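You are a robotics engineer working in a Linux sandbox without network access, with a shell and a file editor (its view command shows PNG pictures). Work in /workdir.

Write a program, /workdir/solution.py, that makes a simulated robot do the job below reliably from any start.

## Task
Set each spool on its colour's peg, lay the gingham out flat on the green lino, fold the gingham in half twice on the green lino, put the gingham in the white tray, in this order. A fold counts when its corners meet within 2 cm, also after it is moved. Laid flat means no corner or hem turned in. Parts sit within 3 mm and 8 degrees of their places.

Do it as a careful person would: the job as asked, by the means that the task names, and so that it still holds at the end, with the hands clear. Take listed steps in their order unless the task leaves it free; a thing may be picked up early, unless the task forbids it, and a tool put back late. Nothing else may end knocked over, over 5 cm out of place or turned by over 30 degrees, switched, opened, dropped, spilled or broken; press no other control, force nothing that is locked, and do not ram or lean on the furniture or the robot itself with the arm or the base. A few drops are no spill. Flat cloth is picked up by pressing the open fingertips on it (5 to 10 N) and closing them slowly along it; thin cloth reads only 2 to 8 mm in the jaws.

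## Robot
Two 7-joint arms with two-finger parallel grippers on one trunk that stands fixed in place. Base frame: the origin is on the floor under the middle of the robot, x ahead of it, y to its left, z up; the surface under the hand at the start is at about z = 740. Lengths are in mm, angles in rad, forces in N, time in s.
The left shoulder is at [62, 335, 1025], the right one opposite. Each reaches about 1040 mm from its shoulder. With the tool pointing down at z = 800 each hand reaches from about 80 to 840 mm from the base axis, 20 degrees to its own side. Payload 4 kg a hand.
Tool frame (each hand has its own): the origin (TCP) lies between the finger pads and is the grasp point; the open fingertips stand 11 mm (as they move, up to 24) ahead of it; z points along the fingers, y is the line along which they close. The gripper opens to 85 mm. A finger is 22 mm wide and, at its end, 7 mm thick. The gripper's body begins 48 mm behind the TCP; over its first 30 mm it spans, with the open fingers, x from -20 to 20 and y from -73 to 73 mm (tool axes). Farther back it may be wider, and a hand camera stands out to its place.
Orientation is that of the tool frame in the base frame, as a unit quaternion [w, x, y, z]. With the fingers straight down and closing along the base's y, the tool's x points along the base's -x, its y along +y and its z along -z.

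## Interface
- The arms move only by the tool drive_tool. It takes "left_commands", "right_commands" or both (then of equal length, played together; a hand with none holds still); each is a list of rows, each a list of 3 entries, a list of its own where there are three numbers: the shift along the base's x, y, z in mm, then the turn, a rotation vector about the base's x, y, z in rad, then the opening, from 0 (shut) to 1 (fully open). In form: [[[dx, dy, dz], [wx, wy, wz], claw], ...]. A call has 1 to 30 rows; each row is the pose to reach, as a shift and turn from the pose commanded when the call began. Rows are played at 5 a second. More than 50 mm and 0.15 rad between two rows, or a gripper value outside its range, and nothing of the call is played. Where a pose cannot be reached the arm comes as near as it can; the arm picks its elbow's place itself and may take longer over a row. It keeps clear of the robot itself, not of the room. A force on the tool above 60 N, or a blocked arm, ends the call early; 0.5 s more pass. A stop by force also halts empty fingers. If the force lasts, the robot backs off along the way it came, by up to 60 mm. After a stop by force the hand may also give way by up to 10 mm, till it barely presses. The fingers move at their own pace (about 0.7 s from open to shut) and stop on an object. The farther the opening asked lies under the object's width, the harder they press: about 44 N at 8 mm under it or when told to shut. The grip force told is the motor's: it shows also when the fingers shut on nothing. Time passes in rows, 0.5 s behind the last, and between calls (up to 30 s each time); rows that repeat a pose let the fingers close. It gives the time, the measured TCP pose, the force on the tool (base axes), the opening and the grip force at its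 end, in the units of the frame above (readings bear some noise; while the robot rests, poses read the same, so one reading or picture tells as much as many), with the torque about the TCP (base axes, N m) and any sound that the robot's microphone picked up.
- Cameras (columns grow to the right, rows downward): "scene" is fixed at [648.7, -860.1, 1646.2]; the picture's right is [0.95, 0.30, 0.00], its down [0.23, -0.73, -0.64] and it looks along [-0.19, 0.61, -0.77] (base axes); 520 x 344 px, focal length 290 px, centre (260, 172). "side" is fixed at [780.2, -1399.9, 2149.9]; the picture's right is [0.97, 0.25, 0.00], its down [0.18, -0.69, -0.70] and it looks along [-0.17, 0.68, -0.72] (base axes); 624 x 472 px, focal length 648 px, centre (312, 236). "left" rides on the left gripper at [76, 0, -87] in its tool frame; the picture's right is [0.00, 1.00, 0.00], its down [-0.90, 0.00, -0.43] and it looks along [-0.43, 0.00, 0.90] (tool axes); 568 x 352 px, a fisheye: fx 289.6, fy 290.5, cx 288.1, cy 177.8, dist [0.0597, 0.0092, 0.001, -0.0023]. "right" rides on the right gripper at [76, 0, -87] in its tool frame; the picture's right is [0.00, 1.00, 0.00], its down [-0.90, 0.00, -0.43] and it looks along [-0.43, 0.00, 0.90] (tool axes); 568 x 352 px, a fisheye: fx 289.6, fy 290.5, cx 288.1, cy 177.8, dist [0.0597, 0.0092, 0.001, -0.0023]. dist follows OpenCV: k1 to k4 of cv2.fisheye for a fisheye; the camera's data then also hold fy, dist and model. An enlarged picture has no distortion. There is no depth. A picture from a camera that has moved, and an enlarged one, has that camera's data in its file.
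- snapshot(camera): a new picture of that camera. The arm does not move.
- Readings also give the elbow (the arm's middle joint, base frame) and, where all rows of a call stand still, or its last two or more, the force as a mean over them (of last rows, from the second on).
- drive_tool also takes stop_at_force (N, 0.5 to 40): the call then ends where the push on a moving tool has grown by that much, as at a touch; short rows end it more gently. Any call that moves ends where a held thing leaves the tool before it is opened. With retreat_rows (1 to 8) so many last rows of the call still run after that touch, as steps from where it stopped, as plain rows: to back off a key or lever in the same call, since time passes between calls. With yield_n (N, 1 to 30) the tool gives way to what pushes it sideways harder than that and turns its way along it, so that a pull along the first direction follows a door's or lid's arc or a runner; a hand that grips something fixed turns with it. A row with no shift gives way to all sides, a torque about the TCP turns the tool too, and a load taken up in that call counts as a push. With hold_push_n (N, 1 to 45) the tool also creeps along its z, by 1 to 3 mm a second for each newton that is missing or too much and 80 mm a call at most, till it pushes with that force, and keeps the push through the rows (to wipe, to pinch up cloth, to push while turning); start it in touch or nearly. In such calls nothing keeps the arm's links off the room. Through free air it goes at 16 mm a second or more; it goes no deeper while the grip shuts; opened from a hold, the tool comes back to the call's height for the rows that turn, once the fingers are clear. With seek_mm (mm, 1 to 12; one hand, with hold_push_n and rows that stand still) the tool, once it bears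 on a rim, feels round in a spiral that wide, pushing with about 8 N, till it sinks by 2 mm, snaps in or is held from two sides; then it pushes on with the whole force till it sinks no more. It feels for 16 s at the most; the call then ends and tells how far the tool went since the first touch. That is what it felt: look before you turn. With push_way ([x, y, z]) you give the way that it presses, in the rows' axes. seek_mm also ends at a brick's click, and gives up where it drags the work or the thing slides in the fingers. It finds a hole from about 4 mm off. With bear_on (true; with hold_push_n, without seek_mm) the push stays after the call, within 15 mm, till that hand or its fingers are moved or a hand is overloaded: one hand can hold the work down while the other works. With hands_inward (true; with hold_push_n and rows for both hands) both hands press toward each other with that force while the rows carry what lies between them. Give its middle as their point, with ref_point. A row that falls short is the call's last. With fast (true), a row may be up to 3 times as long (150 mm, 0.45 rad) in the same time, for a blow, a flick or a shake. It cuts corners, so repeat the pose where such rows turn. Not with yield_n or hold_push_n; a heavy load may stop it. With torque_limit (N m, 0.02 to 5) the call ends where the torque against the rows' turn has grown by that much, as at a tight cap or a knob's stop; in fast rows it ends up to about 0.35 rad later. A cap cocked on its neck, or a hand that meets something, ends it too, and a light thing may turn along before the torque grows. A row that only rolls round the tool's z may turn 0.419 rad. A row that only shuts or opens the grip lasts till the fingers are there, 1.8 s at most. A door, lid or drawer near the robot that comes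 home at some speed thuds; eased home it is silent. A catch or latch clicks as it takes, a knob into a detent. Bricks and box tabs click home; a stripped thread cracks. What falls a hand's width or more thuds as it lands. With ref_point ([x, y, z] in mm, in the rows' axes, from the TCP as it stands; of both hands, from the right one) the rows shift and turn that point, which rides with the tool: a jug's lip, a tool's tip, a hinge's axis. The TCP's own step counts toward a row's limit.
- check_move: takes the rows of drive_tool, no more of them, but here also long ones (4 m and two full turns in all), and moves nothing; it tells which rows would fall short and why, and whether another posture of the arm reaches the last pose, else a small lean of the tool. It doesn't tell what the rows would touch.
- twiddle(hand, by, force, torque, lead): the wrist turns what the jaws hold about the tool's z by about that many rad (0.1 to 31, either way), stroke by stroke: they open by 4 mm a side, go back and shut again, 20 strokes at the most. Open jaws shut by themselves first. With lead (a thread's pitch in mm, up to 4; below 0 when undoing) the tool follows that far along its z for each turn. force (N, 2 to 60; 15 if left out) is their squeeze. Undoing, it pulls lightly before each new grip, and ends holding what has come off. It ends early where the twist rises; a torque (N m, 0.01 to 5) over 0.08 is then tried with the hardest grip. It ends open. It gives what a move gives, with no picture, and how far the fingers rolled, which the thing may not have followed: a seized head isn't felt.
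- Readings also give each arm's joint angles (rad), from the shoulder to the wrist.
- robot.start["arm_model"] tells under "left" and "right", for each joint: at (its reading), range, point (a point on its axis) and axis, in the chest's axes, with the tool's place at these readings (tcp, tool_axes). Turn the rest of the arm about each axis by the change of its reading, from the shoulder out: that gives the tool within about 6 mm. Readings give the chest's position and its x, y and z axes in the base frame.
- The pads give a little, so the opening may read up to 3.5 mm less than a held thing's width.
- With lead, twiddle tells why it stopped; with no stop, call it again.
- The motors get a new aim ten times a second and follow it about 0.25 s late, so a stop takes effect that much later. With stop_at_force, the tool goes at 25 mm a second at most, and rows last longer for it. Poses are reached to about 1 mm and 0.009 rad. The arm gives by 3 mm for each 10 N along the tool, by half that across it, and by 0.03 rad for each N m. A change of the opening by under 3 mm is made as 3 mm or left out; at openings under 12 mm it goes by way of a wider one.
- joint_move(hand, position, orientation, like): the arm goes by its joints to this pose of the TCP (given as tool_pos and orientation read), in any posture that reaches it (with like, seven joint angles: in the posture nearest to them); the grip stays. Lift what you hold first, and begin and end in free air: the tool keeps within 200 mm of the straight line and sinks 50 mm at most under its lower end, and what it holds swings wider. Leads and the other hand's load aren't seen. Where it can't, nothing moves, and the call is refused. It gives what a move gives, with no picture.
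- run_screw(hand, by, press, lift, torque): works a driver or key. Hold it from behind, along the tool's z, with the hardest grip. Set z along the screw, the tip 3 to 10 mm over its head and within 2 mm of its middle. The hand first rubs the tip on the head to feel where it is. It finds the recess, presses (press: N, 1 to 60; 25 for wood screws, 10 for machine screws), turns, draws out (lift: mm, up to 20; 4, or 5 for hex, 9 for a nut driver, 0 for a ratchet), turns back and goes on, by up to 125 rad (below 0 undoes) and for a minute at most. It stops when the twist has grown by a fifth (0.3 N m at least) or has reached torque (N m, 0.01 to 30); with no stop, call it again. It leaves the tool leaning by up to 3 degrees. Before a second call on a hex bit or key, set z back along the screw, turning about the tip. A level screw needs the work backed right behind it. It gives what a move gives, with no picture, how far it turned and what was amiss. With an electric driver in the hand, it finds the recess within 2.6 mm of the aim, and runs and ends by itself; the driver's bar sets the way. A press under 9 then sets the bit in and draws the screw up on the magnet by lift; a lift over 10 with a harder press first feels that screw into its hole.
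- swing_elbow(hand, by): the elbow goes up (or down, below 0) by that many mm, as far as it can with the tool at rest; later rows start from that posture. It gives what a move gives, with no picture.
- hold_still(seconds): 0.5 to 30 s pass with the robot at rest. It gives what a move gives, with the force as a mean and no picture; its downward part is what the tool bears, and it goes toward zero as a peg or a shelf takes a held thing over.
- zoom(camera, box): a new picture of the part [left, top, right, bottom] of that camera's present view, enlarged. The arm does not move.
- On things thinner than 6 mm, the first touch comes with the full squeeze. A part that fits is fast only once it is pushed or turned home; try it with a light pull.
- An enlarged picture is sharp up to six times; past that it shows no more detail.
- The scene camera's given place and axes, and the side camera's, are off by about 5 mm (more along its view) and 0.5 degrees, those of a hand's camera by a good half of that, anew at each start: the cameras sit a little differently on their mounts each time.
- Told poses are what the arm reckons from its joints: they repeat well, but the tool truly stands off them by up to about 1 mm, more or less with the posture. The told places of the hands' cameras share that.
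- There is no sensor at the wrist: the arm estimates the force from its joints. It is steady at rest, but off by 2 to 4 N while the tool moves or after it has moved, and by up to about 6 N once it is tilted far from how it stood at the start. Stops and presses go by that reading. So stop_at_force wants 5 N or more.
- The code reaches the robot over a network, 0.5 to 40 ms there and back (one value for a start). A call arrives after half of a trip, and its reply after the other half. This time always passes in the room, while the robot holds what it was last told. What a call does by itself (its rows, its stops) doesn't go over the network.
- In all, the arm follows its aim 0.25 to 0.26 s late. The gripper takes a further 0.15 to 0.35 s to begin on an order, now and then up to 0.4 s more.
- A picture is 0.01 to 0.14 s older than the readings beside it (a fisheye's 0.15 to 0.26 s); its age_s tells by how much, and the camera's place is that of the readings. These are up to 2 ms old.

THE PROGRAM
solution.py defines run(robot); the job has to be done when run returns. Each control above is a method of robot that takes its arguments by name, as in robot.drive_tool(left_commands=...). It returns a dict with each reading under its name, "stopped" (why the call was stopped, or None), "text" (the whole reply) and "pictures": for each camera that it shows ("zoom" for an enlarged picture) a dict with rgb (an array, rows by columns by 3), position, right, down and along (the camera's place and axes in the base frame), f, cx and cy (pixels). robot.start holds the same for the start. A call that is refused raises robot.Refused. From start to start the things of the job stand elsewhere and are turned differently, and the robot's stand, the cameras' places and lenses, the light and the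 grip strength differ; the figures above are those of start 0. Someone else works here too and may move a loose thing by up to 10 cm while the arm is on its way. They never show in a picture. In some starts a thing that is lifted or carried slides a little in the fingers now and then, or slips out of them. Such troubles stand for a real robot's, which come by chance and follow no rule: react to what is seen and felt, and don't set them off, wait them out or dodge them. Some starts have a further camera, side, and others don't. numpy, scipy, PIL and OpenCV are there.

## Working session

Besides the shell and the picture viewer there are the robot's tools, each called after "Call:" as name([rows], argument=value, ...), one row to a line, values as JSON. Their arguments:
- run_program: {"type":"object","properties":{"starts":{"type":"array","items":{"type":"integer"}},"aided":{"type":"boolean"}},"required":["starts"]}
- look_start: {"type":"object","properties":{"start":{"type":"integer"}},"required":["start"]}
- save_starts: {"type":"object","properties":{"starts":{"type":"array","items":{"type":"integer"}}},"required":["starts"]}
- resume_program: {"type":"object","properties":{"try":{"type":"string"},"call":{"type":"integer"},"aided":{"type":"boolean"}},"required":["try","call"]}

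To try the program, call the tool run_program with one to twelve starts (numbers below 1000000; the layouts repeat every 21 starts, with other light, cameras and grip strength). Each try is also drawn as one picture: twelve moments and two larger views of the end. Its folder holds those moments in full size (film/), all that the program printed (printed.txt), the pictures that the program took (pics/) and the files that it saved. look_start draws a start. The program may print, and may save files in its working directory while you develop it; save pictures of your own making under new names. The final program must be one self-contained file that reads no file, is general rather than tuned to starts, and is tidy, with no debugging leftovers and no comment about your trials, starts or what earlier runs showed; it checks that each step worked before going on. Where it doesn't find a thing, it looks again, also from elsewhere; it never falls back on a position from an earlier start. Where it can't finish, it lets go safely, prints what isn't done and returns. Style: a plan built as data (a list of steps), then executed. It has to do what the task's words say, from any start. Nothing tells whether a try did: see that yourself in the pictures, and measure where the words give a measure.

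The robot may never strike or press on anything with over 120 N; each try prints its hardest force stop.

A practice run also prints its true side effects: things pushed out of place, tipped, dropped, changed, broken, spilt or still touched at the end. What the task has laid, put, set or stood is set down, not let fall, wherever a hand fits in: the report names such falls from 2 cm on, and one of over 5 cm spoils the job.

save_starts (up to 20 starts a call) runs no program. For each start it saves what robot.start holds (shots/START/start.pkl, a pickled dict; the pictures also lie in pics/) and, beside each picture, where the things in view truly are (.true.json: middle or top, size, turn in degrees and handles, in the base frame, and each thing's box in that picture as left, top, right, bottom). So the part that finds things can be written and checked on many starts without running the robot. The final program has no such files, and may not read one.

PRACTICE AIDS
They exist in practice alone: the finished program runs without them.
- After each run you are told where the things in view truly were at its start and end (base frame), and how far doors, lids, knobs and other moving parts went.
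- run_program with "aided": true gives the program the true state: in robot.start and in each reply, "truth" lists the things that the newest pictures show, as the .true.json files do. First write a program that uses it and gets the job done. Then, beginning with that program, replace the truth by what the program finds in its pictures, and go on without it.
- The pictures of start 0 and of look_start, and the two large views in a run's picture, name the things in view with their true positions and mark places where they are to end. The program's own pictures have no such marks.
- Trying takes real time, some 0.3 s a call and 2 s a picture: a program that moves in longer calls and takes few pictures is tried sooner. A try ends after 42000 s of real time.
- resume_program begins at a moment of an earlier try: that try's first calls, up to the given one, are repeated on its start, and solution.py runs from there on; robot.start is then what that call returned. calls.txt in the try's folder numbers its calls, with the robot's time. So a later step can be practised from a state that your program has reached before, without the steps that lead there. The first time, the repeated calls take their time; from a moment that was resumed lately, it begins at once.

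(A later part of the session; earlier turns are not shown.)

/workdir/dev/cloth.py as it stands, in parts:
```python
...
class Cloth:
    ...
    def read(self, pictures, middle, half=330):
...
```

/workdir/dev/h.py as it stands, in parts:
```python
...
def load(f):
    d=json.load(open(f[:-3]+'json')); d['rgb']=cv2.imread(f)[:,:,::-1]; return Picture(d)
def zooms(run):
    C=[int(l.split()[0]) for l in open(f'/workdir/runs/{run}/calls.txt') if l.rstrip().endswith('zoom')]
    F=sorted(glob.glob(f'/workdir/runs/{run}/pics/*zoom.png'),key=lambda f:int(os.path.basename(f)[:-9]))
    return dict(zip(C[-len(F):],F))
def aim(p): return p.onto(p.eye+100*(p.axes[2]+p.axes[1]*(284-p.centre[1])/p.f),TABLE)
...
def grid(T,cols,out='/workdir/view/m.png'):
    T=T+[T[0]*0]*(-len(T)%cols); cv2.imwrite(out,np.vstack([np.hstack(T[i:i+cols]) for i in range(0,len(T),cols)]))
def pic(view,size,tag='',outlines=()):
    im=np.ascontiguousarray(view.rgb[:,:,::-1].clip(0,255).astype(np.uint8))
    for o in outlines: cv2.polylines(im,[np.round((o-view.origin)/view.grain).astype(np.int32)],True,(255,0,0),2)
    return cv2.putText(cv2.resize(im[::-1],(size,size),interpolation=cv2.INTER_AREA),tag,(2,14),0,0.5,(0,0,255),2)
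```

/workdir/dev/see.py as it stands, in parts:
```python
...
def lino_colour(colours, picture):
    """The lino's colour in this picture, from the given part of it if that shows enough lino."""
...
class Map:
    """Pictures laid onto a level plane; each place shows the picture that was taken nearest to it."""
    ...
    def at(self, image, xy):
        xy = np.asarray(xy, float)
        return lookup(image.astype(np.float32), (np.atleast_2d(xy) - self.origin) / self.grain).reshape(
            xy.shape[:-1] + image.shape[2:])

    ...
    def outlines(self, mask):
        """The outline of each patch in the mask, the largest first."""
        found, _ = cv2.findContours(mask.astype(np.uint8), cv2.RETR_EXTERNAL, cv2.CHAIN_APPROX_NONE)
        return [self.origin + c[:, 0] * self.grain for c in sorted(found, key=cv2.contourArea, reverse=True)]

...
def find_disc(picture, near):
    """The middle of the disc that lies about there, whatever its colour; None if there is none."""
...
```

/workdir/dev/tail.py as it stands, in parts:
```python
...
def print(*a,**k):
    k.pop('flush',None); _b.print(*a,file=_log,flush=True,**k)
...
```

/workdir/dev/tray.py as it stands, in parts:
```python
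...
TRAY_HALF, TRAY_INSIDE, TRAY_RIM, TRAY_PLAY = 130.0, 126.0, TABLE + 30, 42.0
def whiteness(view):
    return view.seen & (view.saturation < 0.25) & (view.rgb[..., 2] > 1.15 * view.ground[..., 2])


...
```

```bash
cd /workdir; head -22 runs/089_start127/log.txt | cut -c1-420; cat dev/spools.py
```

```text
[0 t0] == look the table over
[21 t50] == set each spool on its peg
[30 t63] spool [289.5 244.6] None blue  T0 z769.0 err[-1.5  1.6] peg yaw 2.88 lean 0.25 w 44 room 34.1
[41 t78] seated blue [ 0.1  0.6 -0.3]
[49 t86] spool [383.9 227.4] None yello T0 z769.0 err[-1.1  1.4] peg yaw 3.4 lean 0.25 w 44 room 34.4
[61 t109]   NOT OK {'left': (array([507., 348., 830.]), 3.15, array([-0.2,  0. ]), array([506., 342., 817.]), 3.15, [0.087, 0.763, 0.185, 1.555, -0.124, 1.084, 0.129])} stopped in row 3 (left hand): it sank and bears again, or is held from two sides; the commanded pose is now the measured one ['the left tool went since the first touch: [-1.3, -6.0, -12.4]', 'stopped in row 3 (left hand): it sank and bears again, or i
[61 t109] seated yellow [ 0.1 -5.1 16.5]
spools: the pegs are not in sight; looking again
[94 t159] spool [328.6 202.9] None blue  T5 z785.0 err[-2.4  0.9] move yaw 4.71 lean 0.42 w 48 room -8.0
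[97 t162] spool [384.9 225. ] None yello T5 z787.0 err[-1.1 -1. ] peg yaw 3.4 lean 0.25 w 44 room -3.8
[100 t165] spool [451.7 195.8] 33 red l T90 z754.0 err[-1.3  1.8] lay yaw 2.15 lean 0 w 54 room 10.3
[106 t170] spool [451.8 195.5] 33 red l T90 z754.0 err[-1.2  1.5] lay yaw 2.15 lean 0 w 54 room 10.4
[116 t186] spool [491.1  39.1] 54 red l T90 z754.0 err[-0.9  1.1] stand yaw 4.08 lean 0.52 w 42 room 38.9
[125 t210] untwist left [0.021, 0.845, -1.304, 1.299, 0.81, 1.553, -1.457]
[130 t220] spool [494.   40.5] None red l T180 z761.0 err[-0.   1.5] peg yaw 2.62 lean 0.25 w 44 room 84.9
spools: a spool would not go on its peg; looking again
[163 t270] spool [571.  241.5] None green T0 z769.0 err[-1.   1.5] move yaw 3.14 lean 0.25 w 48 room 5.6
[169 t276] spool [571.2 241.6] None green T0 z769.0 err[-0.8  1.6] move yaw 3.14 lean 0.25 w 48 room 6.2
[179 t294] spool [637.8  55.2] None green T0 z761.0 err[-1.2  2.2] peg yaw 3.4 lean 0.25 w 44 room 104.0
[191 t317]   NOT OK {'left': (array([279., 184., 829.]), 3.51, array([-0.2, -0.1]), array([279., 184., 800.]), 3.52, [0.101, 0.552, -0.41, 2.248, 0.089, 0.569, -0.935])} stopped in row 3 (left hand): it sank and bears again, or is held from two sides; the commanded pose is now the measured one ['the left tool went since the first touch: [0.1, -0.7, -6.0]', 'stopped in row 3 (left hand): it sank and bears again, or is
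[191 t317] seated green [ 0.3 -0.7 -0.6]
spools: a spool is no longer where it was seen; looking again


# ---------------------------------------------------------------- the spools

TURNING_LEAN = 0.52


class Grasp:
    """A pose that takes a spool, the spool's middle then, and what can be done with that hold."""

    def __init__(self, hand, middle, yaw, lean, ahead, width, use, liking=0.0, axis_turn=0.0):
        self.lean, self.width, self.use, self.liking, self.axis_turn = lean, width, use, liking, axis_turn
        pose = Pose(middle, easy_yaw(hand, middle, yaw, 2 * np.pi), lean * toward(yaw), width)
        self.pose = pose.shifted(-pose.axes @ ahead)
        self.in_hand = np.array(ahead, float)

    def holding(self, middle, yaw, lean=None):
        """The pose that brings the held spool's middle there."""
        pose = Pose(middle, yaw, (self.lean if lean is None else lean) * toward(yaw), 0)
        return pose.shifted(-pose.axes @ self.in_hand)


class Spools:
    """Sets the spools on their pegs with the hand that is nearer to the stand."""

    def __init__(self, bench):
        self.bench, self.arms, self.done = bench, bench.arms, set()
        self.hand, self.row, self.board = "left", None, None

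    def look_for_pegs(self, xy):
        picture = self.bench.look(self.hand, xy, 380, np.pi / 2, WIDE)
        holes = find_holes(Map([picture], STAND_TOP + SPOOL_LENGTH, xy, 260))
        return find_pegs(Map([picture], STAND_TOP, xy, 300, 1.5), holes)

    def find_stand(self):
        """Finds the pegs and notes which of them bear a spool."""
        bench = self.bench
        rough = self.row or find_pegs(Map(bench.overview, STAND_TOP, (540, -85), np.array([400, 640]), 2.0))
        places = [(x, y) for y in (300, 100, -100) for x in (440, 640)]
        for xy in ([rough[2][1]] if rough else []) + places:
            row = self.look_for_pegs(xy)
            if row and norm(row[2][1] - xy) > 40:
                row = self.look_for_pegs(row[2][1])
            names = [name for name, _ in self.row or row or []]
            if not row or set(names) != set(COLOURS):
                continue
            self.row = [(name, p) for name, (_, p) in zip(names, row)]
            self.done = {name for name, (bare, _) in zip(names, row) if not bare}
            self.pegs, self.stand, self.way = dict(self.row), row[2][1], unit(row[-1][1] - row[0][1])
            if self.board is None:
                view, beside = bench.table, np.array(list(self.pegs.values()))
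                side = min((1, -1), key=lambda s: view.at(view.lino, beside + s * 75 * across(self.way)).mean())
                self.board = self.stand + side * 40 * across(self.way)
            return
        raise Trouble("the pegs are not in sight")

    def off_board(self, xy):
        """The shortest way from the board to this place."""
        axes = np.array([self.way, across(self.way)])
        local = axes @ (xy - self.board)
        return (local - np.clip(local, [-155, -80], [155, 80])) @ axes

    def spools_in(self, picture, xy, half):
        tops, sides = (Map([picture], TABLE + z, xy, half) for z in (48, 19))
        lying = find_lying(sides)
        standing = [Spool(p) for p in find_holes(tops)
                    if all(norm(picture.onto(at(p, tops.z), sides.z) - s.xy) > 25 for s in lying)]
        barred = sides.box(self.stand, self.way, 152, 38) | sides.grown(sides.gingham(), -18)
        return [s for s in standing + lying if sides.at(barred, s.xy) < 0.5 and self.bench.on_lino(s.xy, 20)]

    def search(self):
        """Yields the loose spools, near the board first and then all over the lino."""
        front = unit(self.board - self.stand)
        places = [self.board + x * self.way + 45 * front for x in (-110, 110)]
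        wider = [p for p in self.board + lattice(np.arange(-300, 601, 200), np.arange(-650, 201, 200))
                 if self.bench.on_lino(p, 40) and norm(p - SHOULDER[self.hand][:2]) < 780]
        for xy in places + sorted(wider, key=lambda p: norm(p - self.board)):
            found = self.spools_in(self.bench.look(self.hand, xy, 380), xy, 220)
            yield from sorted(found, key=lambda s: (s.axis is not None, norm(s.xy - xy)))

    def look_closely(self, xy):
        """The spool that is now nearest to this place, seen from straight above, and the room around it."""
        for _ in range(3):
            picture = self.bench.look(self.hand, xy, 270)
            found = self.spools_in(picture, xy, 130)
            if not found:
                break
            spool = min(found, key=lambda s: norm(s.xy - xy))
            if norm(spool.xy - xy) > 25:
                xy = spool.xy
                continue
            view = Map([picture] + self.bench.overview, TABLE + 15, xy, 200)
            board = view.box(self.board, self.way, 155, 80)
            cloth = view.gingham()
            things = view.grown(view.grown(~view.lino & ~view.grown(board, 8) & ~view.grown(cloth, 5), -2), 2)
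            things = (things | view.grown(cloth, -20)) & ~spool.footprint(view, 8) & self.bench.on_lino(view.xy, -12)
            others = [s.footprint(view) for s in found if s is not spool]
            row = view.box(self.stand, self.way, 135, 15)
            levels = {BOARD_TOP + 1: board, STAND_TOP + 1: view.box(self.stand, self.way, 148, 28),
                      BOARD_TOP + SPOOL_LENGTH + 2: np.any(others + [things], 0), STAND_TOP + SPOOL_LENGTH + 2: row}
            return spool, view, {height: view.distance(mask) for height, mask in levels.items()}
        raise Trouble("a spool is no longer where it was seen")

    def grasps(self, spool):
        """The ways to take this spool."""
        off = self.off_board(spool.xy)
        floor = BOARD_TOP if norm(off) < 7 else TABLE
        if spool.axis is None:
            may_lean = 7 <= norm(off) < 40
            middle = at(spool.xy - may_lean * 5 * unit(off), floor + SPOOL_LENGTH / 2)
            for yaw, lean in lattice(np.arange(24) * np.pi / 12, (0.25, 0.42)):
                ahead = np.array([6 * np.sin(lean), 0, 8 + 6 * np.cos(lean)])
                liking = -8 * lean - may_lean * 12 * abs(unit(off) @ across(toward(yaw)))
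                yield Grasp(self.hand, middle, yaw, lean, ahead, 44 + 4 * may_lean, "move" if may_lean else "peg", liking)
            return
        middle = at(spool.xy, floor + SPOOL_RADIUS)
        for yaw in heading(spool.axis) + np.array([0, np.pi]):
            yield Grasp(self.hand, middle, yaw, TURNING_LEAN, (0, 0, 15.5), 42, "stand", 6)
            for lean in (0, 0.25, -0.25):
                yield Grasp(self.hand, middle, yaw, lean, (0, 0, 13), 42, "lay", -4 * abs(lean), np.pi / 2)
                yield Grasp(self.hand, middle, yaw + np.pi / 2, lean, (0, 0, 24), 54, "lay", -2 - 4 * abs(lean))

    def choose(self, spool, view, levels):
        """The best grasp and the room it has."""
        options = []
        for grasp in self.grasps(spool):
            twist = abs(grasp.pose.yaw - mid_yaw(self.hand, spool.xy))
            if twist < 2.5 and in_reach(self.hand, grasp.pose):
                room = clearance(view, levels, grasp.pose)
                options.append((2 * min(room, 7) + 0.05 * min(room, 30) + grasp.liking - 0.5 * twist, room, grasp))
        if not options:
            raise Trouble("a spool is out of reach")
        return max(options, key=lambda option: option[0])[:0:-1]

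    def take(self, grasp):
        bench, hand = self.bench, self.hand
        back = -grasp.pose.axes[:, 2] if grasp.use == "stand" else UP
        bench.travel(hand, grasp.pose.shifted(42 * back))
        if not self.arms.go(hand, grasp.pose, stop_at_force=9) and norm(self.arms.pose(hand).p - grasp.pose.p) > 4:
            raise Trouble("the fingers met something")
        self.arms.grip({hand: 0})
        if not grasp.width - 23 < self.arms.opening(hand) < grasp.width - 5:
            self.arms.grip({hand: grasp.width})
            raise Trouble("the fingers missed the spool")

    def carry(self, goal):
        self.bench.travel(self.hand, goal, STAND_TOP + SPOOL_LENGTH + 48)
        if self.arms.opening(self.hand) < 20:
            raise Trouble("the spool slipped out")

    def let_go(self, grasp):
        self.arms.grip({self.hand: grasp.width + 4})
        self.bench.go(self.hand, self.arms.pose(self.hand).shifted(50 * UP), step=25)

    def find_room(self, spool):
        """A place on the lino that is free just now and where the hand can lie low."""
        bench = self.bench

        def best(view):
            reach = np.linalg.norm(view.xy - SHOULDER[self.hand][:2], axis=-1)
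            allowed = (reach > 520) & (reach < 640) & (view.xy[..., 0] > 400)
            return bench.free_place(view, spool.xy, allowed, spool.footprint(view, 20))

        place = best(bench.table)
        return best(Map([bench.look(self.hand, place, 380, box=WIDE)] + bench.overview, TABLE, place, 220, 2.0))

    def set_down(self, grasp, place):
        """Sets the held spool down, upright if the hold allows it."""
        bench, hand = self.bench, self.hand
        floor = BOARD_TOP if norm(self.off_board(place)) < 7 else TABLE
        middle = at(place, floor + (SPOOL_RADIUS if grasp.use == "lay" else SPOOL_LENGTH / 2))
        yaw = mid_yaw(hand, place)
        if grasp.use == "stand":
            yaw += 0.85 * side_of(hand)
            pose = grasp.holding(middle, yaw, TURNING_LEAN - np.pi / 2)
            self.carry(grasp.holding(middle + 90 * UP, yaw, 0))
            bench.go(hand, pose.shifted(70 * UP), pose.shifted(40 * UP), pose.shifted(16 * UP))
        else:
            pose = grasp.holding(middle, grasp.pose.yaw if grasp.use == "peg" else yaw + grasp.axis_turn)
            self.carry(pose.shifted(18 * UP))
        self.arms.go(hand, pose.shifted(-10 * UP), stop_at_force=6)
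        self.let_go(grasp)
        if grasp.use == "stand":
            bench.lift_clear(hand)
            bench.untwist()

    def set_on_peg(self, grasp):
        """Names the held spool's colour and sets it on that peg; False if it is still in the hand."""
        bench, hand = self.bench, self.hand
        now = self.arms.pose(hand)
        bench.go(hand, within_reach(hand, now.but(p=at(now.p, CLEAR_Z))))
        picture, now = bench.picture(hand, FINGERTIPS), self.arms.pose(hand)
        colour = thread_colour(picture, now.p + now.axes @ grasp.in_hand - UP * SPOOL_LENGTH / 2)
        if colour in self.done:
            return False
        yaw = easy_yaw(hand, self.pegs[colour], heading(self.way))
        self.carry(within_reach(hand, grasp.holding(at(self.pegs[colour], PEG_TOP + 52), yaw)))
        peg = find_disc(bench.picture(hand, FINGERTIPS), self.pegs[colour])
        if peg is None:
            return False
        seated = grasp.holding(at(peg, STAND_TOP + SPOOL_LENGTH / 2), yaw)
        bench.go(hand, seated.shifted(UP * (PEG_TOP - STAND_TOP + 12)), step=20)
        self.arms.go(hand, seated.shifted(-8 * UP), stop_at_force=7)
        if self.arms.pose(hand).p[2] > seated.p[2] + 16:
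            self.arms.go(hand, *[self.arms.pose(hand)] * 3, hold_push_n=8, seek_mm=5, push_way=[0, 0, -1])
        print(stamp(), "seated", colour, self.arms.pose(hand).p - seated.p)  # dev
        if self.arms.pose(hand).p[2] > seated.p[2] + 16:
            return False
        self.let_go(grasp)
        self.done.add(colour)
        return True

    def handle(self, xy, fussy):
        """Works on the spool at this place till it is on its peg; False if it has too little room as yet."""
        place = None
        for _ in range(5):
            spool, view, levels = self.look_closely(xy)
            grasp, room = self.choose(spool, view, levels)
            note(self, spool, grasp, room)  # dev
            if room < 2 and fussy:
                return False
            if grasp.use != "peg" and place is None:
                place, xy = self.find_room(spool), spool.xy
                continue
            self.take(grasp)
            if grasp.use != "peg":
                self.set_down(grasp, place)
                xy = place
            elif self.set_on_peg(grasp):
                return True
            else:
                self.set_down(grasp, spool.xy)
                self.find_stand()
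                break
        raise Trouble("a spool would not go on its peg")

    def recover(self):
        """Sets down what the hand may still hold and lifts it clear."""
        hand = self.hand
        if self.arms.asked[hand] == 0 and self.arms.opening(hand) > 20:
            self.arms.go(hand, self.arms.pose(hand).shifted(-150 * UP), stop_at_force=6)
            self.arms.grip({hand: self.arms.opening(hand) + 16})
        self.bench.go_home()

    def set_all(self):
        self.bench.park(other(self.hand))
        self.find_stand()
        for _ in range(len(COLOURS) + 7):
            if len(self.done) == len(COLOURS):
                return
            try:
                put_off = []
                for spool in itertools.islice(self.search(), len(COLOURS) - len(self.done)):
                    if self.handle(spool.xy, True):
                        break
                    put_off.append(spool)
                else:
                    if not put_off:
                        raise Trouble("no loose spool is in sight")
                    self.handle(put_off[0].xy, False)
            except Trouble as trouble:
                print(f"spools: {trouble}; looking again")
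                self.recover()
            if len(self.done) == len(COLOURS):
                self.find_stand()
        if len(self.done) < len(COLOURS):
            raise Trouble("not on their pegs: " + ", ".join(c for c in COLOURS if c not in self.done))
```

```bash
cd /workdir && sed -n 52,72p runs/089_start127/calls.txt | cut -c1-220; ls runs/089_start127/pics | sed -n 14,34p | tr '\n' ' '; ls runs/089_start127/film; cat dev/h.py; sed -n 1,301p dev/see.py
```

```text
52 93.0 s drive_tool
53 94.1 s drive_tool
54 95.1 s hold_still
55 95.1 s zoom
56 97.2 s drive_tool
57 98.2 s hold_still
58 98.2 s zoom
59 99.7 s drive_tool
60 101.1 s drive_tool
61 109.2 s drive_tool
62 111.5 s drive_tool
63 112.5 s drive_tool
64 113.8 s drive_tool
65 114.9 s drive_tool
66 118.8 s drive_tool
67 119.8 s hold_still
68 119.8 s zoom
69 125.4 s drive_tool
70 126.4 s hold_still
71 126.4 s zoom
72 129.0 s drive_tool
014_zoom.png 016_zoom.json 016_zoom.png 021_zoom.json 021_zoom.png 026_zoom.json 026_zoom.png 032_zoom.json 032_zoom.png 036_zoom.json 036_zoom.png 039_zoom.json 039_zoom.png 047_zoom.json 047_zoom.png 050_zoom.json 050_zoom.png 059_zoom.json 059_zoom.png 062_zoom.json 062_zoom.png 00_0s.png
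01_42s.png
02_90s.png
03_133s.png
04_215s.png
05_298s.png
06_461s.png
07_652s.png
08_804s.png
09_943s.png
10_1166s.png
11_1304s.png
import sys,json,glob,cv2,os,re,numpy as np
src=''.join(open(f'/workdir/dev/{n}.py').read() for n in 'motion see seecloth bench spools tray cloth fold'.split()); exec(src)
np.set_printoptions(precision=2,suppress=True,linewidth=170)
def load(f):
    d=json.load(open(f[:-3]+'json')); d['rgb']=cv2.imread(f)[:,:,::-1]; return Picture(d)
def zooms(run):
    C=[int(l.split()[0]) for l in open(f'/workdir/runs/{run}/calls.txt') if l.rstrip().endswith('zoom')]
    F=sorted(glob.glob(f'/workdir/runs/{run}/pics/*zoom.png'),key=lambda f:int(os.path.basename(f)[:-9]))
    return dict(zip(C[-len(F):],F))
def aim(p): return p.onto(p.eye+100*(p.axes[2]+p.axes[1]*(284-p.centre[1])/p.f),TABLE)
def maps(run,kind='v'):
    Z=zooms(run)
    for f in sorted(glob.glob(f'/workdir/runs/{run}/{kind}[0-9]*.jpg')):
        n=int(os.path.basename(f)[1:-4]); size=cv2.imread(f).shape[0]
        if n not in Z or size>700: continue
        P=[load(Z[k]) for k in ((n-2,n) if size==660 else (n,)) if k in Z]
        yield n,P,np.mean([aim(p) for p in P],0),size/2
def grid(T,cols,out='/workdir/view/m.png'):
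    T=T+[T[0]*0]*(-len(T)%cols); cv2.imwrite(out,np.vstack([np.hstack(T[i:i+cols]) for i in range(0,len(T),cols)]))
def pic(view,size,tag='',outlines=()):
    im=np.ascontiguousarray(view.rgb[:,:,::-1].clip(0,255).astype(np.uint8))
    for o in outlines: cv2.polylines(im,[np.round((o-view.origin)/view.grain).astype(np.int32)],True,(255,0,0),2)
    return cv2.putText(cv2.resize(im[::-1],(size,size),interpolation=cv2.INTER_AREA),tag,(2,14),0,0.5,(0,0,255),2)


# ---------------------------------------------------------------- pictures

TABLE = 740.0
CAMERA_TILT = 0.445
CAMERA_AXES = np.array([[0, 1, 0], [-0.9025, 0, -0.4306], [-0.4306, 0, 0.9025]])
ABOVE_FINGERS, WIDE, FINGERTIPS = (168, 0, 408, 240), (112, 0, 464, 352), (144, 64, 432, 352)


def lookup(image, pixels):
    """The image's values at these (column, row) places."""
    pixels = np.asarray(pixels, np.float32)
    grid = pixels.reshape(-1, pixels.shape[-2], 2)
    values = cv2.remap(image, grid, None, cv2.INTER_LINEAR, borderMode=cv2.BORDER_REPLICATE)
    return values.reshape(pixels.shape[:-1] + image.shape[2:])


def blur(image, sigma):
    return cv2.GaussianBlur(image.astype(np.float32), (0, 0), sigma)


def circle(count):
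    angles = np.arange(count) * 2 * np.pi / count
    return np.stack([np.cos(angles), np.sin(angles)], -1)


def lattice(*ranges):
    return np.stack(np.meshgrid(*ranges, indexing="ij"), -1).reshape(-1, len(ranges))


class Picture:
    """An enlarged picture of a hand's camera, which truly sits off its told place by offset."""

    def __init__(self, shot, offset=(0, 0, 0)):
        self.rgb = np.asarray(shot["rgb"], np.float32)
        self.axes = np.array([shot["right"], shot["down"], shot["along"]])
        self.eye = np.array(shot["position"]) + np.array(offset) @ self.axes
        self.f, self.centre = shot["f"], np.array([shot["cx"], shot["cy"]])

    def sample(self, points):
        """The colours at these points, and whether each shows in the picture clear of the fingers."""
        seen_from = (points - self.eye) @ self.axes.T
        slopes = seen_from[..., :2] / np.maximum(seen_from[..., 2:], 1)
        pixels = slopes * self.f + self.centre
        inside = np.all((pixels > 1) & (pixels < len(self.rgb) - 2), -1)
        clear = (slopes[..., 1] < 0.11) | ((abs(slopes[..., 0]) < 0.27) & (slopes[..., 1] < 0.55))
        return lookup(self.rgb, pixels), inside & clear

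    def onto(self, point, z):
        """Where the line of sight through this point crosses the height z."""
        ray = point - self.eye
        return (self.eye + ray * (z - self.eye[2]) / ray[2])[:2]


def camera_offset(picture):
    """How far a hand's camera sits off its told place (its own axes), from the outline of the open pads."""
    half, tip, face = 11.3, 9.7, 42.6
    edge = [((x, face, tip), (0, 0, 1)) for x in np.linspace(-7, 7, 8)]
    edge += [((-half, face, z), (-1, 0, 0)) for z in np.linspace(tip - 24, tip - 4, 8)]
    edge += [((half, face + y, tip), (0.3, 0, 0.3)) for y in np.linspace(0.5, 2.5, 6)]
    points, outward = np.concatenate([edge, np.array(edge) * [1, -1, 1]]).transpose(1, 0, 2)
    light = np.log(blur(picture.rgb[..., 1], 1.5) + 10)

    def light_at(places, offsets):
        seen = ((places - CAMERA_AT) @ CAMERA_AXES.T)[None] - offsets[:, None]
        return lookup(light, seen[..., :2] / seen[..., 2:] * picture.f + picture.centre)

    best = np.zeros(3)
    for span, count, step in ((9, 29, 2.5), (1.5, 13, 1.2), (0.5, 11, 1.0)):
        offsets = best + lattice(*[np.linspace(-span, span, count)] * 3)
        contrast = light_at(points + step * outward, offsets) - light_at(points - step * outward, offsets)
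        best = offsets[np.clip(contrast, -0.2, 0.6).mean(1).argmax()]
    return best


def lino_colour(colours, picture):
    """The lino's colour in this picture, from the given part of it if that shows enough lino."""
    for rgb in (colours[::7], picture.rgb[::5, ::5].reshape(-1, 3)):
        if len(rgb):
            hue, saturation, light = cv2.cvtColor(rgb[None], cv2.COLOR_RGB2HSV)[0].T
            greenish = (75 < hue) & (hue < 190) & (0.08 < saturation) & (saturation < 0.45) & (light > 40)
            if greenish.mean() > 0.03:
                return np.median(rgb[greenish], 0)
    return np.array([110.0, 145.0, 120.0])


class Map:
    """Pictures laid onto a level plane; each place shows the picture that was taken nearest to it."""

    def __init__(self, pictures, z, middle, half, grain=1.0):
        self.z, self.grain, self.origin = z, grain, np.array(middle[:2], float) - half
        xs, ys = (self.origin[i] + np.arange(0, 2 * np.broadcast_to(half, 2)[i], grain) for i in (0, 1))
        self.xy = np.stack(np.meshgrid(xs, ys), -1)
        points = np.dstack([self.xy, np.full(self.xy.shape[:2], z)])
        self.rgb, best = np.zeros(points.shape, np.float32), np.full(points.shape[:2], np.inf)
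        ground = np.ones_like(self.rgb)
        for picture in pictures:
            rgb, seen = picture.sample(points)
            far = np.linalg.norm(points - picture.eye, axis=-1)
            better = seen & (far < best)
            self.rgb[better], best[better], ground[better] = rgb[better], far[better], lino_colour(rgb[seen], picture)
        self.seen = np.isfinite(best)
        self.rgb = blur(self.rgb, 0.7) + 1
        self.hue, self.saturation, self.light = cv2.split(cv2.cvtColor(self.rgb, cv2.COLOR_RGB2HSV))
        self.ground = blur(ground, 0.7) + 1
        tint = np.log(self.rgb / self.ground)
        self.shade = np.exp(tint[..., 1])
        glare = (self.rgb[..., 0] > 248) | ((self.rgb[..., 0] > 215) & (self.shade > 1.26))
        self.warmth = np.maximum(tint[..., 0] - tint[..., 1], np.where(glare, 0.2, -np.inf)).astype(np.float32)
        self.lino = self.seen & self.hued(65, 195, 0.05) & (self.warmth < 0.11) & (self.shade > 0.3)

    def hued(self, low, high, saturation):
        return ((self.hue - low) % 360 < (high - low) % 360) & (self.saturation > saturation)

    def colour(self, name):
        """Where the map shows this colour of thread or disc."""
        return self.seen & {
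            "red": self.hued(335, 14, 0.35),
            "green": self.hued(95, 165, 0.3) & (self.warmth < -0.17),
            "blue": self.hued(200, 250, 0.35),
            "yellow": self.hued(39, 72, 0.4),
            "black": (self.saturation < 0.25) & (self.shade < 0.72) & (self.warmth > 0.08),
        }[name]

    def at(self, image, xy):
        xy = np.asarray(xy, float)
        return lookup(image.astype(np.float32), (np.atleast_2d(xy) - self.origin) / self.grain).reshape(
            xy.shape[:-1] + image.shape[2:])

    def distance(self, mask):
        """How far each place is from the mask."""
        return np.minimum(cv2.distanceTransform((~mask).astype(np.uint8), cv2.DIST_L2, 5), 1e4) * self.grain

    def grown(self, mask, by):
        return self.distance(mask) <= by if by > 0 else self.distance(~mask) > -by

    def box(self, middle, way, half_length, half_width):
        offset = self.xy - middle
        return (abs(offset @ way) <= half_length) & (abs(offset @ across(way)) <= half_width)

    def spot(self, middle, radius):
        return np.linalg.norm(self.xy - middle, axis=-1) <= radius

    def outlines(self, mask):
        """The outline of each patch in the mask, the largest first."""
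        found, _ = cv2.findContours(mask.astype(np.uint8), cv2.RETR_EXTERNAL, cv2.CHAIN_APPROX_NONE)
        return [self.origin + c[:, 0] * self.grain for c in sorted(found, key=cv2.contourArea, reverse=True)]

    def filled(self, outline):
        mask = np.zeros(self.seen.shape, np.uint8)
        cv2.fillPoly(mask, [np.round((outline - self.origin) / self.grain).astype(np.int32)], 1)
        return mask > 0

    def gingham(self, wood=False):
        """Where the map shows cloth with orange and pale checks; where wood is known to lie, only well inside the checks."""
        warm = self.seen & (self.warmth > 0.11) & (self.shade > 0.35)
        orange = warm & self.hued(8, 36, 0.2) & (self.saturation > blur(self.saturation, 9 / self.grain) + 0.12)
        pale = warm & (self.shade > 0.9) & (self.saturation < blur(self.saturation, 9 / self.grain) - 0.08)
        checked = np.minimum(blur(orange, 12 / self.grain), blur(pale, 12 / self.grain)) > 0.07
        core = self.grown(self.grown(checked & warm, -14), 14)
        cloth = warm & self.grown(core, 14) & (self.grown(core, -10) | np.logical_not(wood))
        return np.any([self.filled(outline) for outline in self.outlines(cloth)] + [np.zeros_like(cloth)], 0)


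def area(outline):
    return cv2.contourArea(outline.astype(np.float32))


def hull(outline):
    return cv2.convexHull(outline.astype(np.float32))[:, 0].astype(float)


def centroid(outline):
    moments = cv2.moments(outline.astype(np.float32))
    return np.array([moments["m10"], moments["m01"]]) / max(moments["m00"], 1e-6)


# ---------------------------------------------------------------- finding pegs and spools

COLOURS = ("red", "green", "blue", "yellow", "black")
THREAD_TINTS = {"red": (0.85, -0.2), "green": (-0.42, -0.5), "blue": (-0.28, 0.42), "yellow": (0.27, -0.95),
                "black": (0.03, -0.12)}
SPOOL_RADIUS, SPOOL_LENGTH, THREAD_RADIUS, THREAD_LENGTH = 15.0, 42.0, 13.0, 35.0
BOARD_TOP, STAND_TOP, PEG_TOP, PEG_PITCH, DISC_RADIUS = TABLE + 8, TABLE + 26, TABLE + 56, 60.0, 21.3


def find_disc(picture, near):
    """The middle of the disc that lies about there, whatever its colour; None if there is none."""
    view = Map([picture], STAND_TOP, near, 50, 0.5)
    lab = cv2.cvtColor(view.rgb / 256, cv2.COLOR_RGB2Lab) * np.float32([0.4, 1, 1])
    best = np.array(near, float)
    for span, step, gap in ((20, 1.0, 1.8), (1.2, 0.2, 0.8)):
        middles = best + lattice(*[np.arange(-span, span + 0.1, step)] * 2)
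        inner, outer = (view.at(lab, middles[:, None] + (DISC_RADIUS + r) * circle(48)) for r in (-gap, gap))
        edge = np.linalg.norm(inner - outer, axis=-1)
        index = np.minimum(edge, 12 if step == 1 else 40).mean(1).argmax()
        best = middles[index]
    return best if np.median(edge[index]) > 4 else None


def find_discs(view):
    """The coloured discs that lie bare, each as its colour and middle."""
    discs = []
    for name in COLOURS[:-1]:
        washed_out = view.seen & view.hued(52, 72, 0.28) & (name == "yellow")
        for outline in view.outlines(view.grown(view.colour(name) | washed_out, 1.5))[:9]:
            middle, radius = cv2.minEnclosingCircle(outline.astype(np.float32))
            if abs(radius - DISC_RADIUS - 1) < 4.5 and area(hull(outline)) > 0.72 * np.pi * radius ** 2:
                discs.append((name, np.array(middle)))
    return discs


def find_pegs(view, holes=()):
    """The row of pegs from near to far, each as its disc's colour (None under a spool) and place; or None."""
    marks, black = [(None, hole) for hole in holes] + find_discs(view), view.colour("black")
    best, least = None, 0.25
    for (_, a), (_, b) in itertools.permutations(marks, 2):
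        if abs(norm(b - a) - PEG_PITCH) > 5 or b[0] < a[0]:
            continue
        for first in range(len(COLOURS) - 1):
            slots = a + np.outer(np.arange(len(COLOURS)) - first, PEG_PITCH * unit(b - a))
            hits = [next((mark for mark in marks if norm(mark[1] - slot) < 10), None) for slot in slots]
            seen = [i for i, hit in enumerate(hits) if hit]
            if len(seen) < len(COLOURS) - 1:
                continue
            pitch, start = np.polyfit(seen, [hits[i][1] for i in seen], 1)
            row = [(hit[0] if hit else "black", start + i * pitch) for i, hit in enumerate(hits)]
            fit = min([1.0] + [view.at(black, p + 17 * circle(24)).mean() - view.at(black, p + 26 * circle(24)).mean()
                               for name, p in row if name == "black"])
            if fit > least:
                best, least = row, fit
    return best


class Spool:
    """A standing spool's top, or a lying spool's middle and axis."""

    def __init__(self, xy, axis=None):
        self.xy, self.axis = np.array(xy, float), axis

    def footprint(self, view, margin=0.0):
        if self.axis is None:
            return view.spot(self.xy, SPOOL_RADIUS + margin)
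        return view.box(self.xy, self.axis, SPOOL_LENGTH / 2 + margin, SPOOL_RADIUS + margin)


def find_holes(view):
    """Dark holes with bright wood all round them."""
    light = blur(view.rgb[..., 0], 1.0 / view.grain)
    ring = [view.xy + 9 * way for way in circle(12)]
    dimmest = np.min([view.at(light, xy) for xy in ring], 0)
    wood = view.seen & (view.warmth > 0.08) & ~view.hued(44, 72, 0.33)
    wooden = np.all([view.at(wood, xy) > 0.5 for xy in ring], 0)
    holes = []
    for outline in view.outlines(wooden & (light < 0.62 * dimmest) & (dimmest > 0.75 * view.ground[..., 0])):
        middle = outline.mean(0)
        depth = np.clip(0.75 * view.at(dimmest, middle) - light, 0, None) * view.spot(middle, 6.5)
        spread = np.linalg.eigvalsh(np.cov(view.xy[depth > 0].T)) if (depth > 0).sum() > 8 else [0, 1]
        if 18 < (depth > 0).sum() * view.grain ** 2 < 95 and spread[0] > 0.4 * spread[1]:
            holes.append((view.xy * depth[..., None]).sum((0, 1)) / depth.sum())
    return holes


def find_lying(view):
    """Spools on their sides: a block of thread between two wooden flanges."""
    along, wide = THREAD_LENGTH / 2, THREAD_RADIUS
    body = lattice(np.linspace(2 - along, along - 2, 7), np.linspace(2 - wide, wide - 2, 5))
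    flanges = lattice([-along - 2, along + 2], np.linspace(-wide + 2, wide - 2, 7))
    sides = lattice(np.linspace(4 - along, along - 4, 7), [-wide - 2.5, wide + 2.5])
    trials = lattice(np.arange(-5, 5.1), np.arange(-5, 5.1), np.radians(np.arange(0, 180, 3)))
    cos, sin = np.cos(trials[:, 2:]), np.sin(trials[:, 2:])
    spools = []
    for name in COLOURS:
        thread = view.colour(name)
        wood = (view.warmth > 0.13) & (view.shade > 0.6) & ~thread & view.seen
        thread_blur, wood_blur = blur(thread, 1 / view.grain), blur(wood, 1 / view.grain)
        for outline in view.outlines(view.grown(view.grown(thread, -3), 3)):
            if not 400 < area(outline) < 1350:
                continue

            def shares(image, points):
                turned = np.stack([cos * points[:, 0] - sin * points[:, 1], sin * points[:, 0] + cos * points[:, 1]], -1)
                return view.at(image, centroid(outline) + trials[:, None, :2] + turned)

            inside = shares(thread_blur, body).mean(1)
            ends = shares(wood_blur, flanges).reshape(len(trials), 2, -1).mean(2)
            beside = shares(thread_blur + 0.3 * wood_blur, sides).mean(1)
            best = (2 * inside + ends.mean(1) - beside).argmax()
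            if inside[best] > 0.6 and ends[best].min() > 0.45:
                spools.append(Spool(centroid(outline) + trials[best, :2], toward(trials[best, 2])))
    return spools


def thread_colour(picture, foot):
    """The colour of the thread on a spool that stands with its foot there."""
    facing = heading(picture.eye - foot)
    points = [foot + at(THREAD_RADIUS * toward(facing + turn), rise)
              for turn, rise in lattice(np.linspace(-0.5, 0.5, 7), np.linspace(9, 27, 9))]
    red, green, blue = np.log(np.median(picture.sample(np.array(points))[0], 0) + 1)
    return min(THREAD_TINTS, key=lambda name: norm(np.array([red - green, blue - green]) - THREAD_TINTS[name]))
```

```bash
cd /workdir && python3 - <<'E'
exec(open('dev/h.py').read())
Z=zooms('089_start127')
print({k:os.path.basename(v) for k,v in Z.items() if k<80})
T=[]
for k in [k for k in Z if 22<k<75][:12]:
    T.append(cv2.putText(cv2.resize(cv2.imread(Z[k]),(400,400)),str(k),(4,20),0,0.7,(0,0,255),2))
grid(T,4)
p=load(Z[58])
print(find_disc(p,np.array([503.,345.])))
E
```

```text
{5: '008_zoom.png', 7: '010_zoom.png', 10: '014_zoom.png', 12: '016_zoom.png', 16: '021_zoom.png', 20: '026_zoom.png', 24: '032_zoom.png', 27: '036_zoom.png', 30: '039_zoom.png', 36: '047_zoom.png', 39: '050_zoom.png', 46: '059_zoom.png', 49: '062_zoom.png', 55: '070_zoom.png', 58: '073_zoom.png', 68: '086_zoom.png', 71: '090_zoom.png', 74: '093_zoom.png', 77: '097_zoom.png'}
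[501.2 344.6]
```

View /workdir/view/m.png

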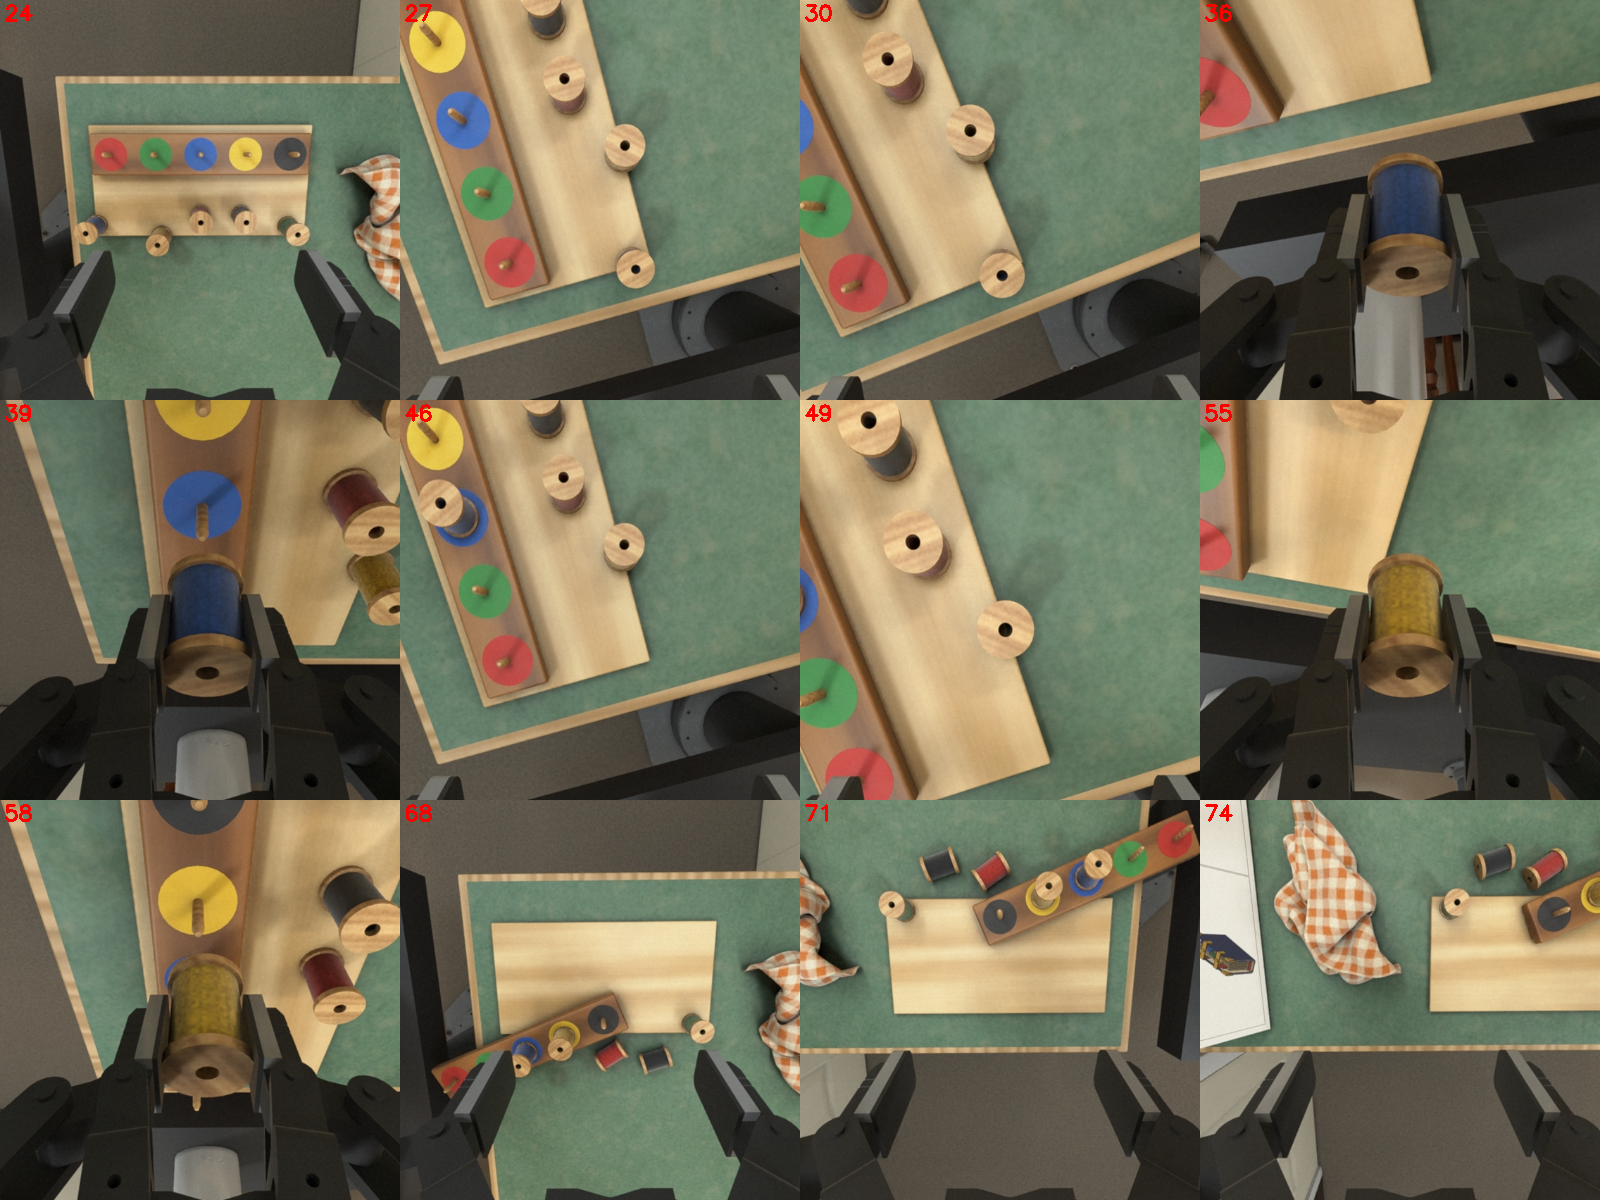

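```bash
cd /workdir && grep -h "since the first touch" runs/08[069]_start*/log.txt | grep -o "first touch: \[[^]]*\]" | head -20; grep -c seated runs/08[069]_start*/log.txt | awk -F: '{s+=$2} END {print s}'; python3 - <<'E'
exec(open('dev/h.py').read())
Z=zooms('089_start126')
K=[k for k in Z if 141<k<165][:8]; print(K)
T=[]
for k in K:
    p=load(Z[k]); v=Map([p],TRAY_RIM,aim(p),290)
    T.append(pic(v,400,str(k),v.outlines(whiteness(v))[:3]))
    print(k,v.ground[290,290],v.at(v.rgb,[432,-390]),v.at(v.saturation,[432,-390]))
grid(T,4)
E
```

```text
first touch: [0.8, 0.8, -29.9]
first touch: [-4.5, 1.3, -29.8]
first touch: [-5.1, 0.7, -29.1]
first touch: [-3.2, -0.1, -30.0]
first touch: [-5.3, 0.4, -30.0]
first touch: [-3.8, 2.3, -30.0]
first touch: [2.7, 0.3, -29.9]
first touch: [-1.2, -2.3, -30.0]
first touch: [-1.3, -6.0, -12.4]
first touch: [0.1, -0.7, -6.0]
first touch: [-0.9, 0.3, -5.7]
first touch: [-4.5, 3.4, -5.8]
first touch: [-5.7, 2.7, -5.6]
first touch: [-3.5, 2.0, -5.2]
first touch: [-4.7, 2.8, -5.2]
first touch: [-3.6, 0.0, -5.1]
first touch: [-4.1, -1.4, -5.4]
first touch: [-3.9, -1.0, -13.2]
180
[145, 148, 151, 154, 157, 160, 163]
145 [111. 146. 121.] [1. 1. 1.] 0.0
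148 [111. 146. 121.] [255.81 226.88 198.22] 0.22511342
151 [111. 146. 121.] [255.89 229.07 199.56] 0.22013119
154 [111. 146. 121.] [1. 1. 1.] 0.0
157 [111. 146. 121.] [255.53 226.3  198.01] 0.22511904
160 [111. 146. 121.] [255.74 234.94 211.42] 0.1732755
163 [111. 146. 121.] [1. 1. 1.] 0.0
```

View /workdir/view/m.png

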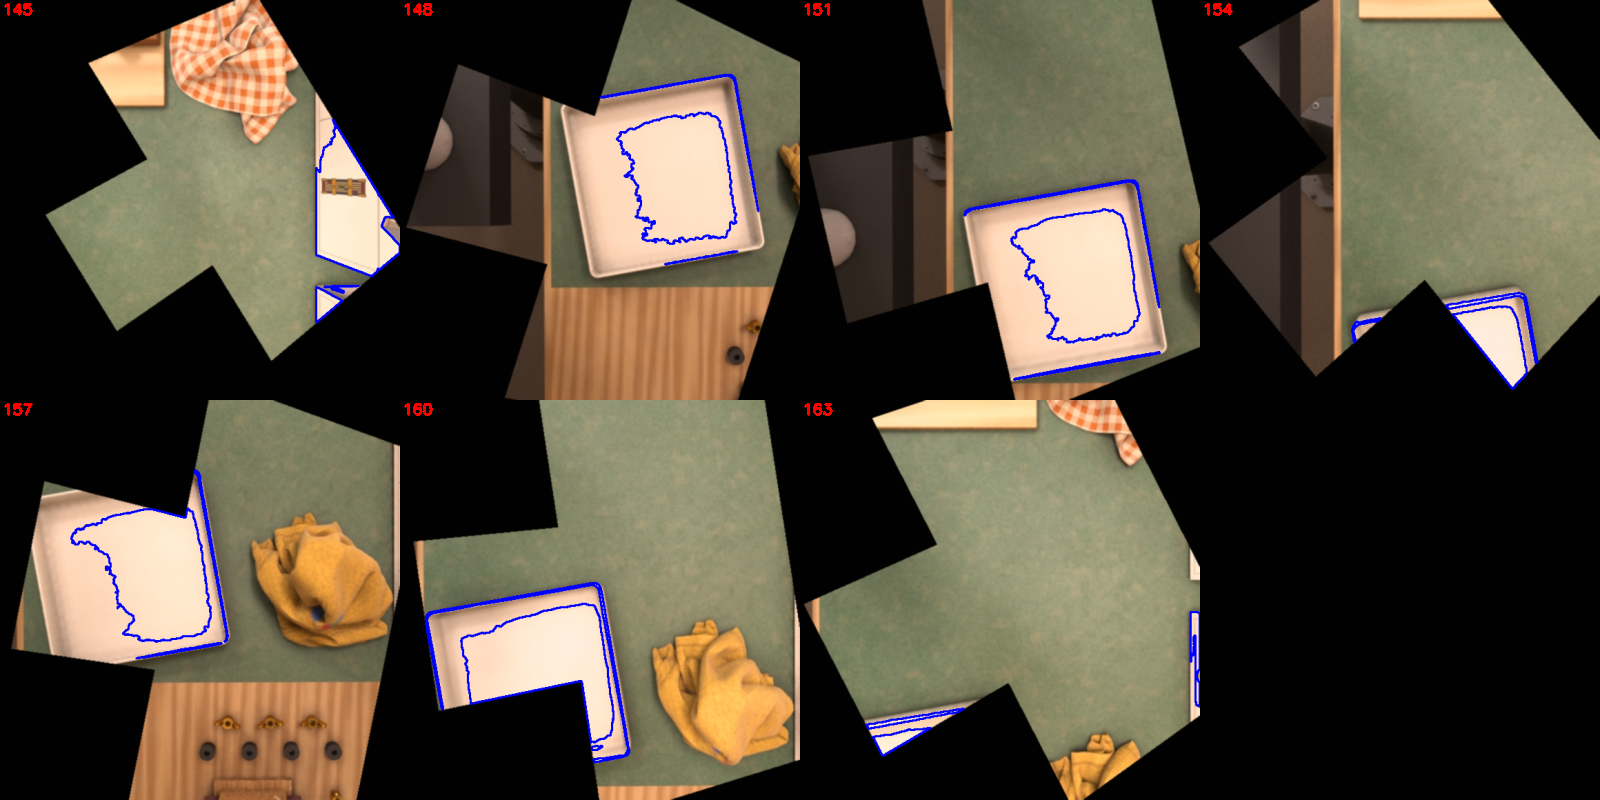

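```bash
cd /workdir && python3 - <<'E'
exec(open('dev/h.py').read())
Z=zooms('089_start126')
p=load(Z[151]); v=Map([p],TRAY_RIM,aim(p),290)
print(p.rgb.dtype,p.rgb[100,284],v.rgb[400,300],v.hue[400,300],v.saturation[400,300],v.light[400,300])
print(lino_colour(v.rgb[v.seen],p), lino_colour(p.rgb.reshape(-1,3),p))
rgb=p.rgb[::5,::5].reshape(-1,3); h=cv2.cvtColor(rgb[None],cv2.COLOR_RGB2HSV)[0]; print(np.percentile(h,[10,30,50,70,90],axis=0))
E
grep -n "lino_colour" dev/*.py | cut -c1-150
```

```text
float32 [119. 118.  91.] [108.49 113.9   86.65] 71.92596 0.23928443 113.90455
[110. 145. 120.] [110. 145. 120.]
[[ 20.     0.23  46.  ]
 [ 24.71   0.25  72.  ]
 [ 28.     0.27 112.  ]
 [ 56.25   0.33 126.  ]
 [ 68.57   0.44 254.  ]]
dev/see.py:77:def lino_colour(colours, picture):
dev/see.py:102:            self.rgb[better], best[better], ground[better] = rgb[better], far[better], lino_colour(rgb[seen], picture)
```

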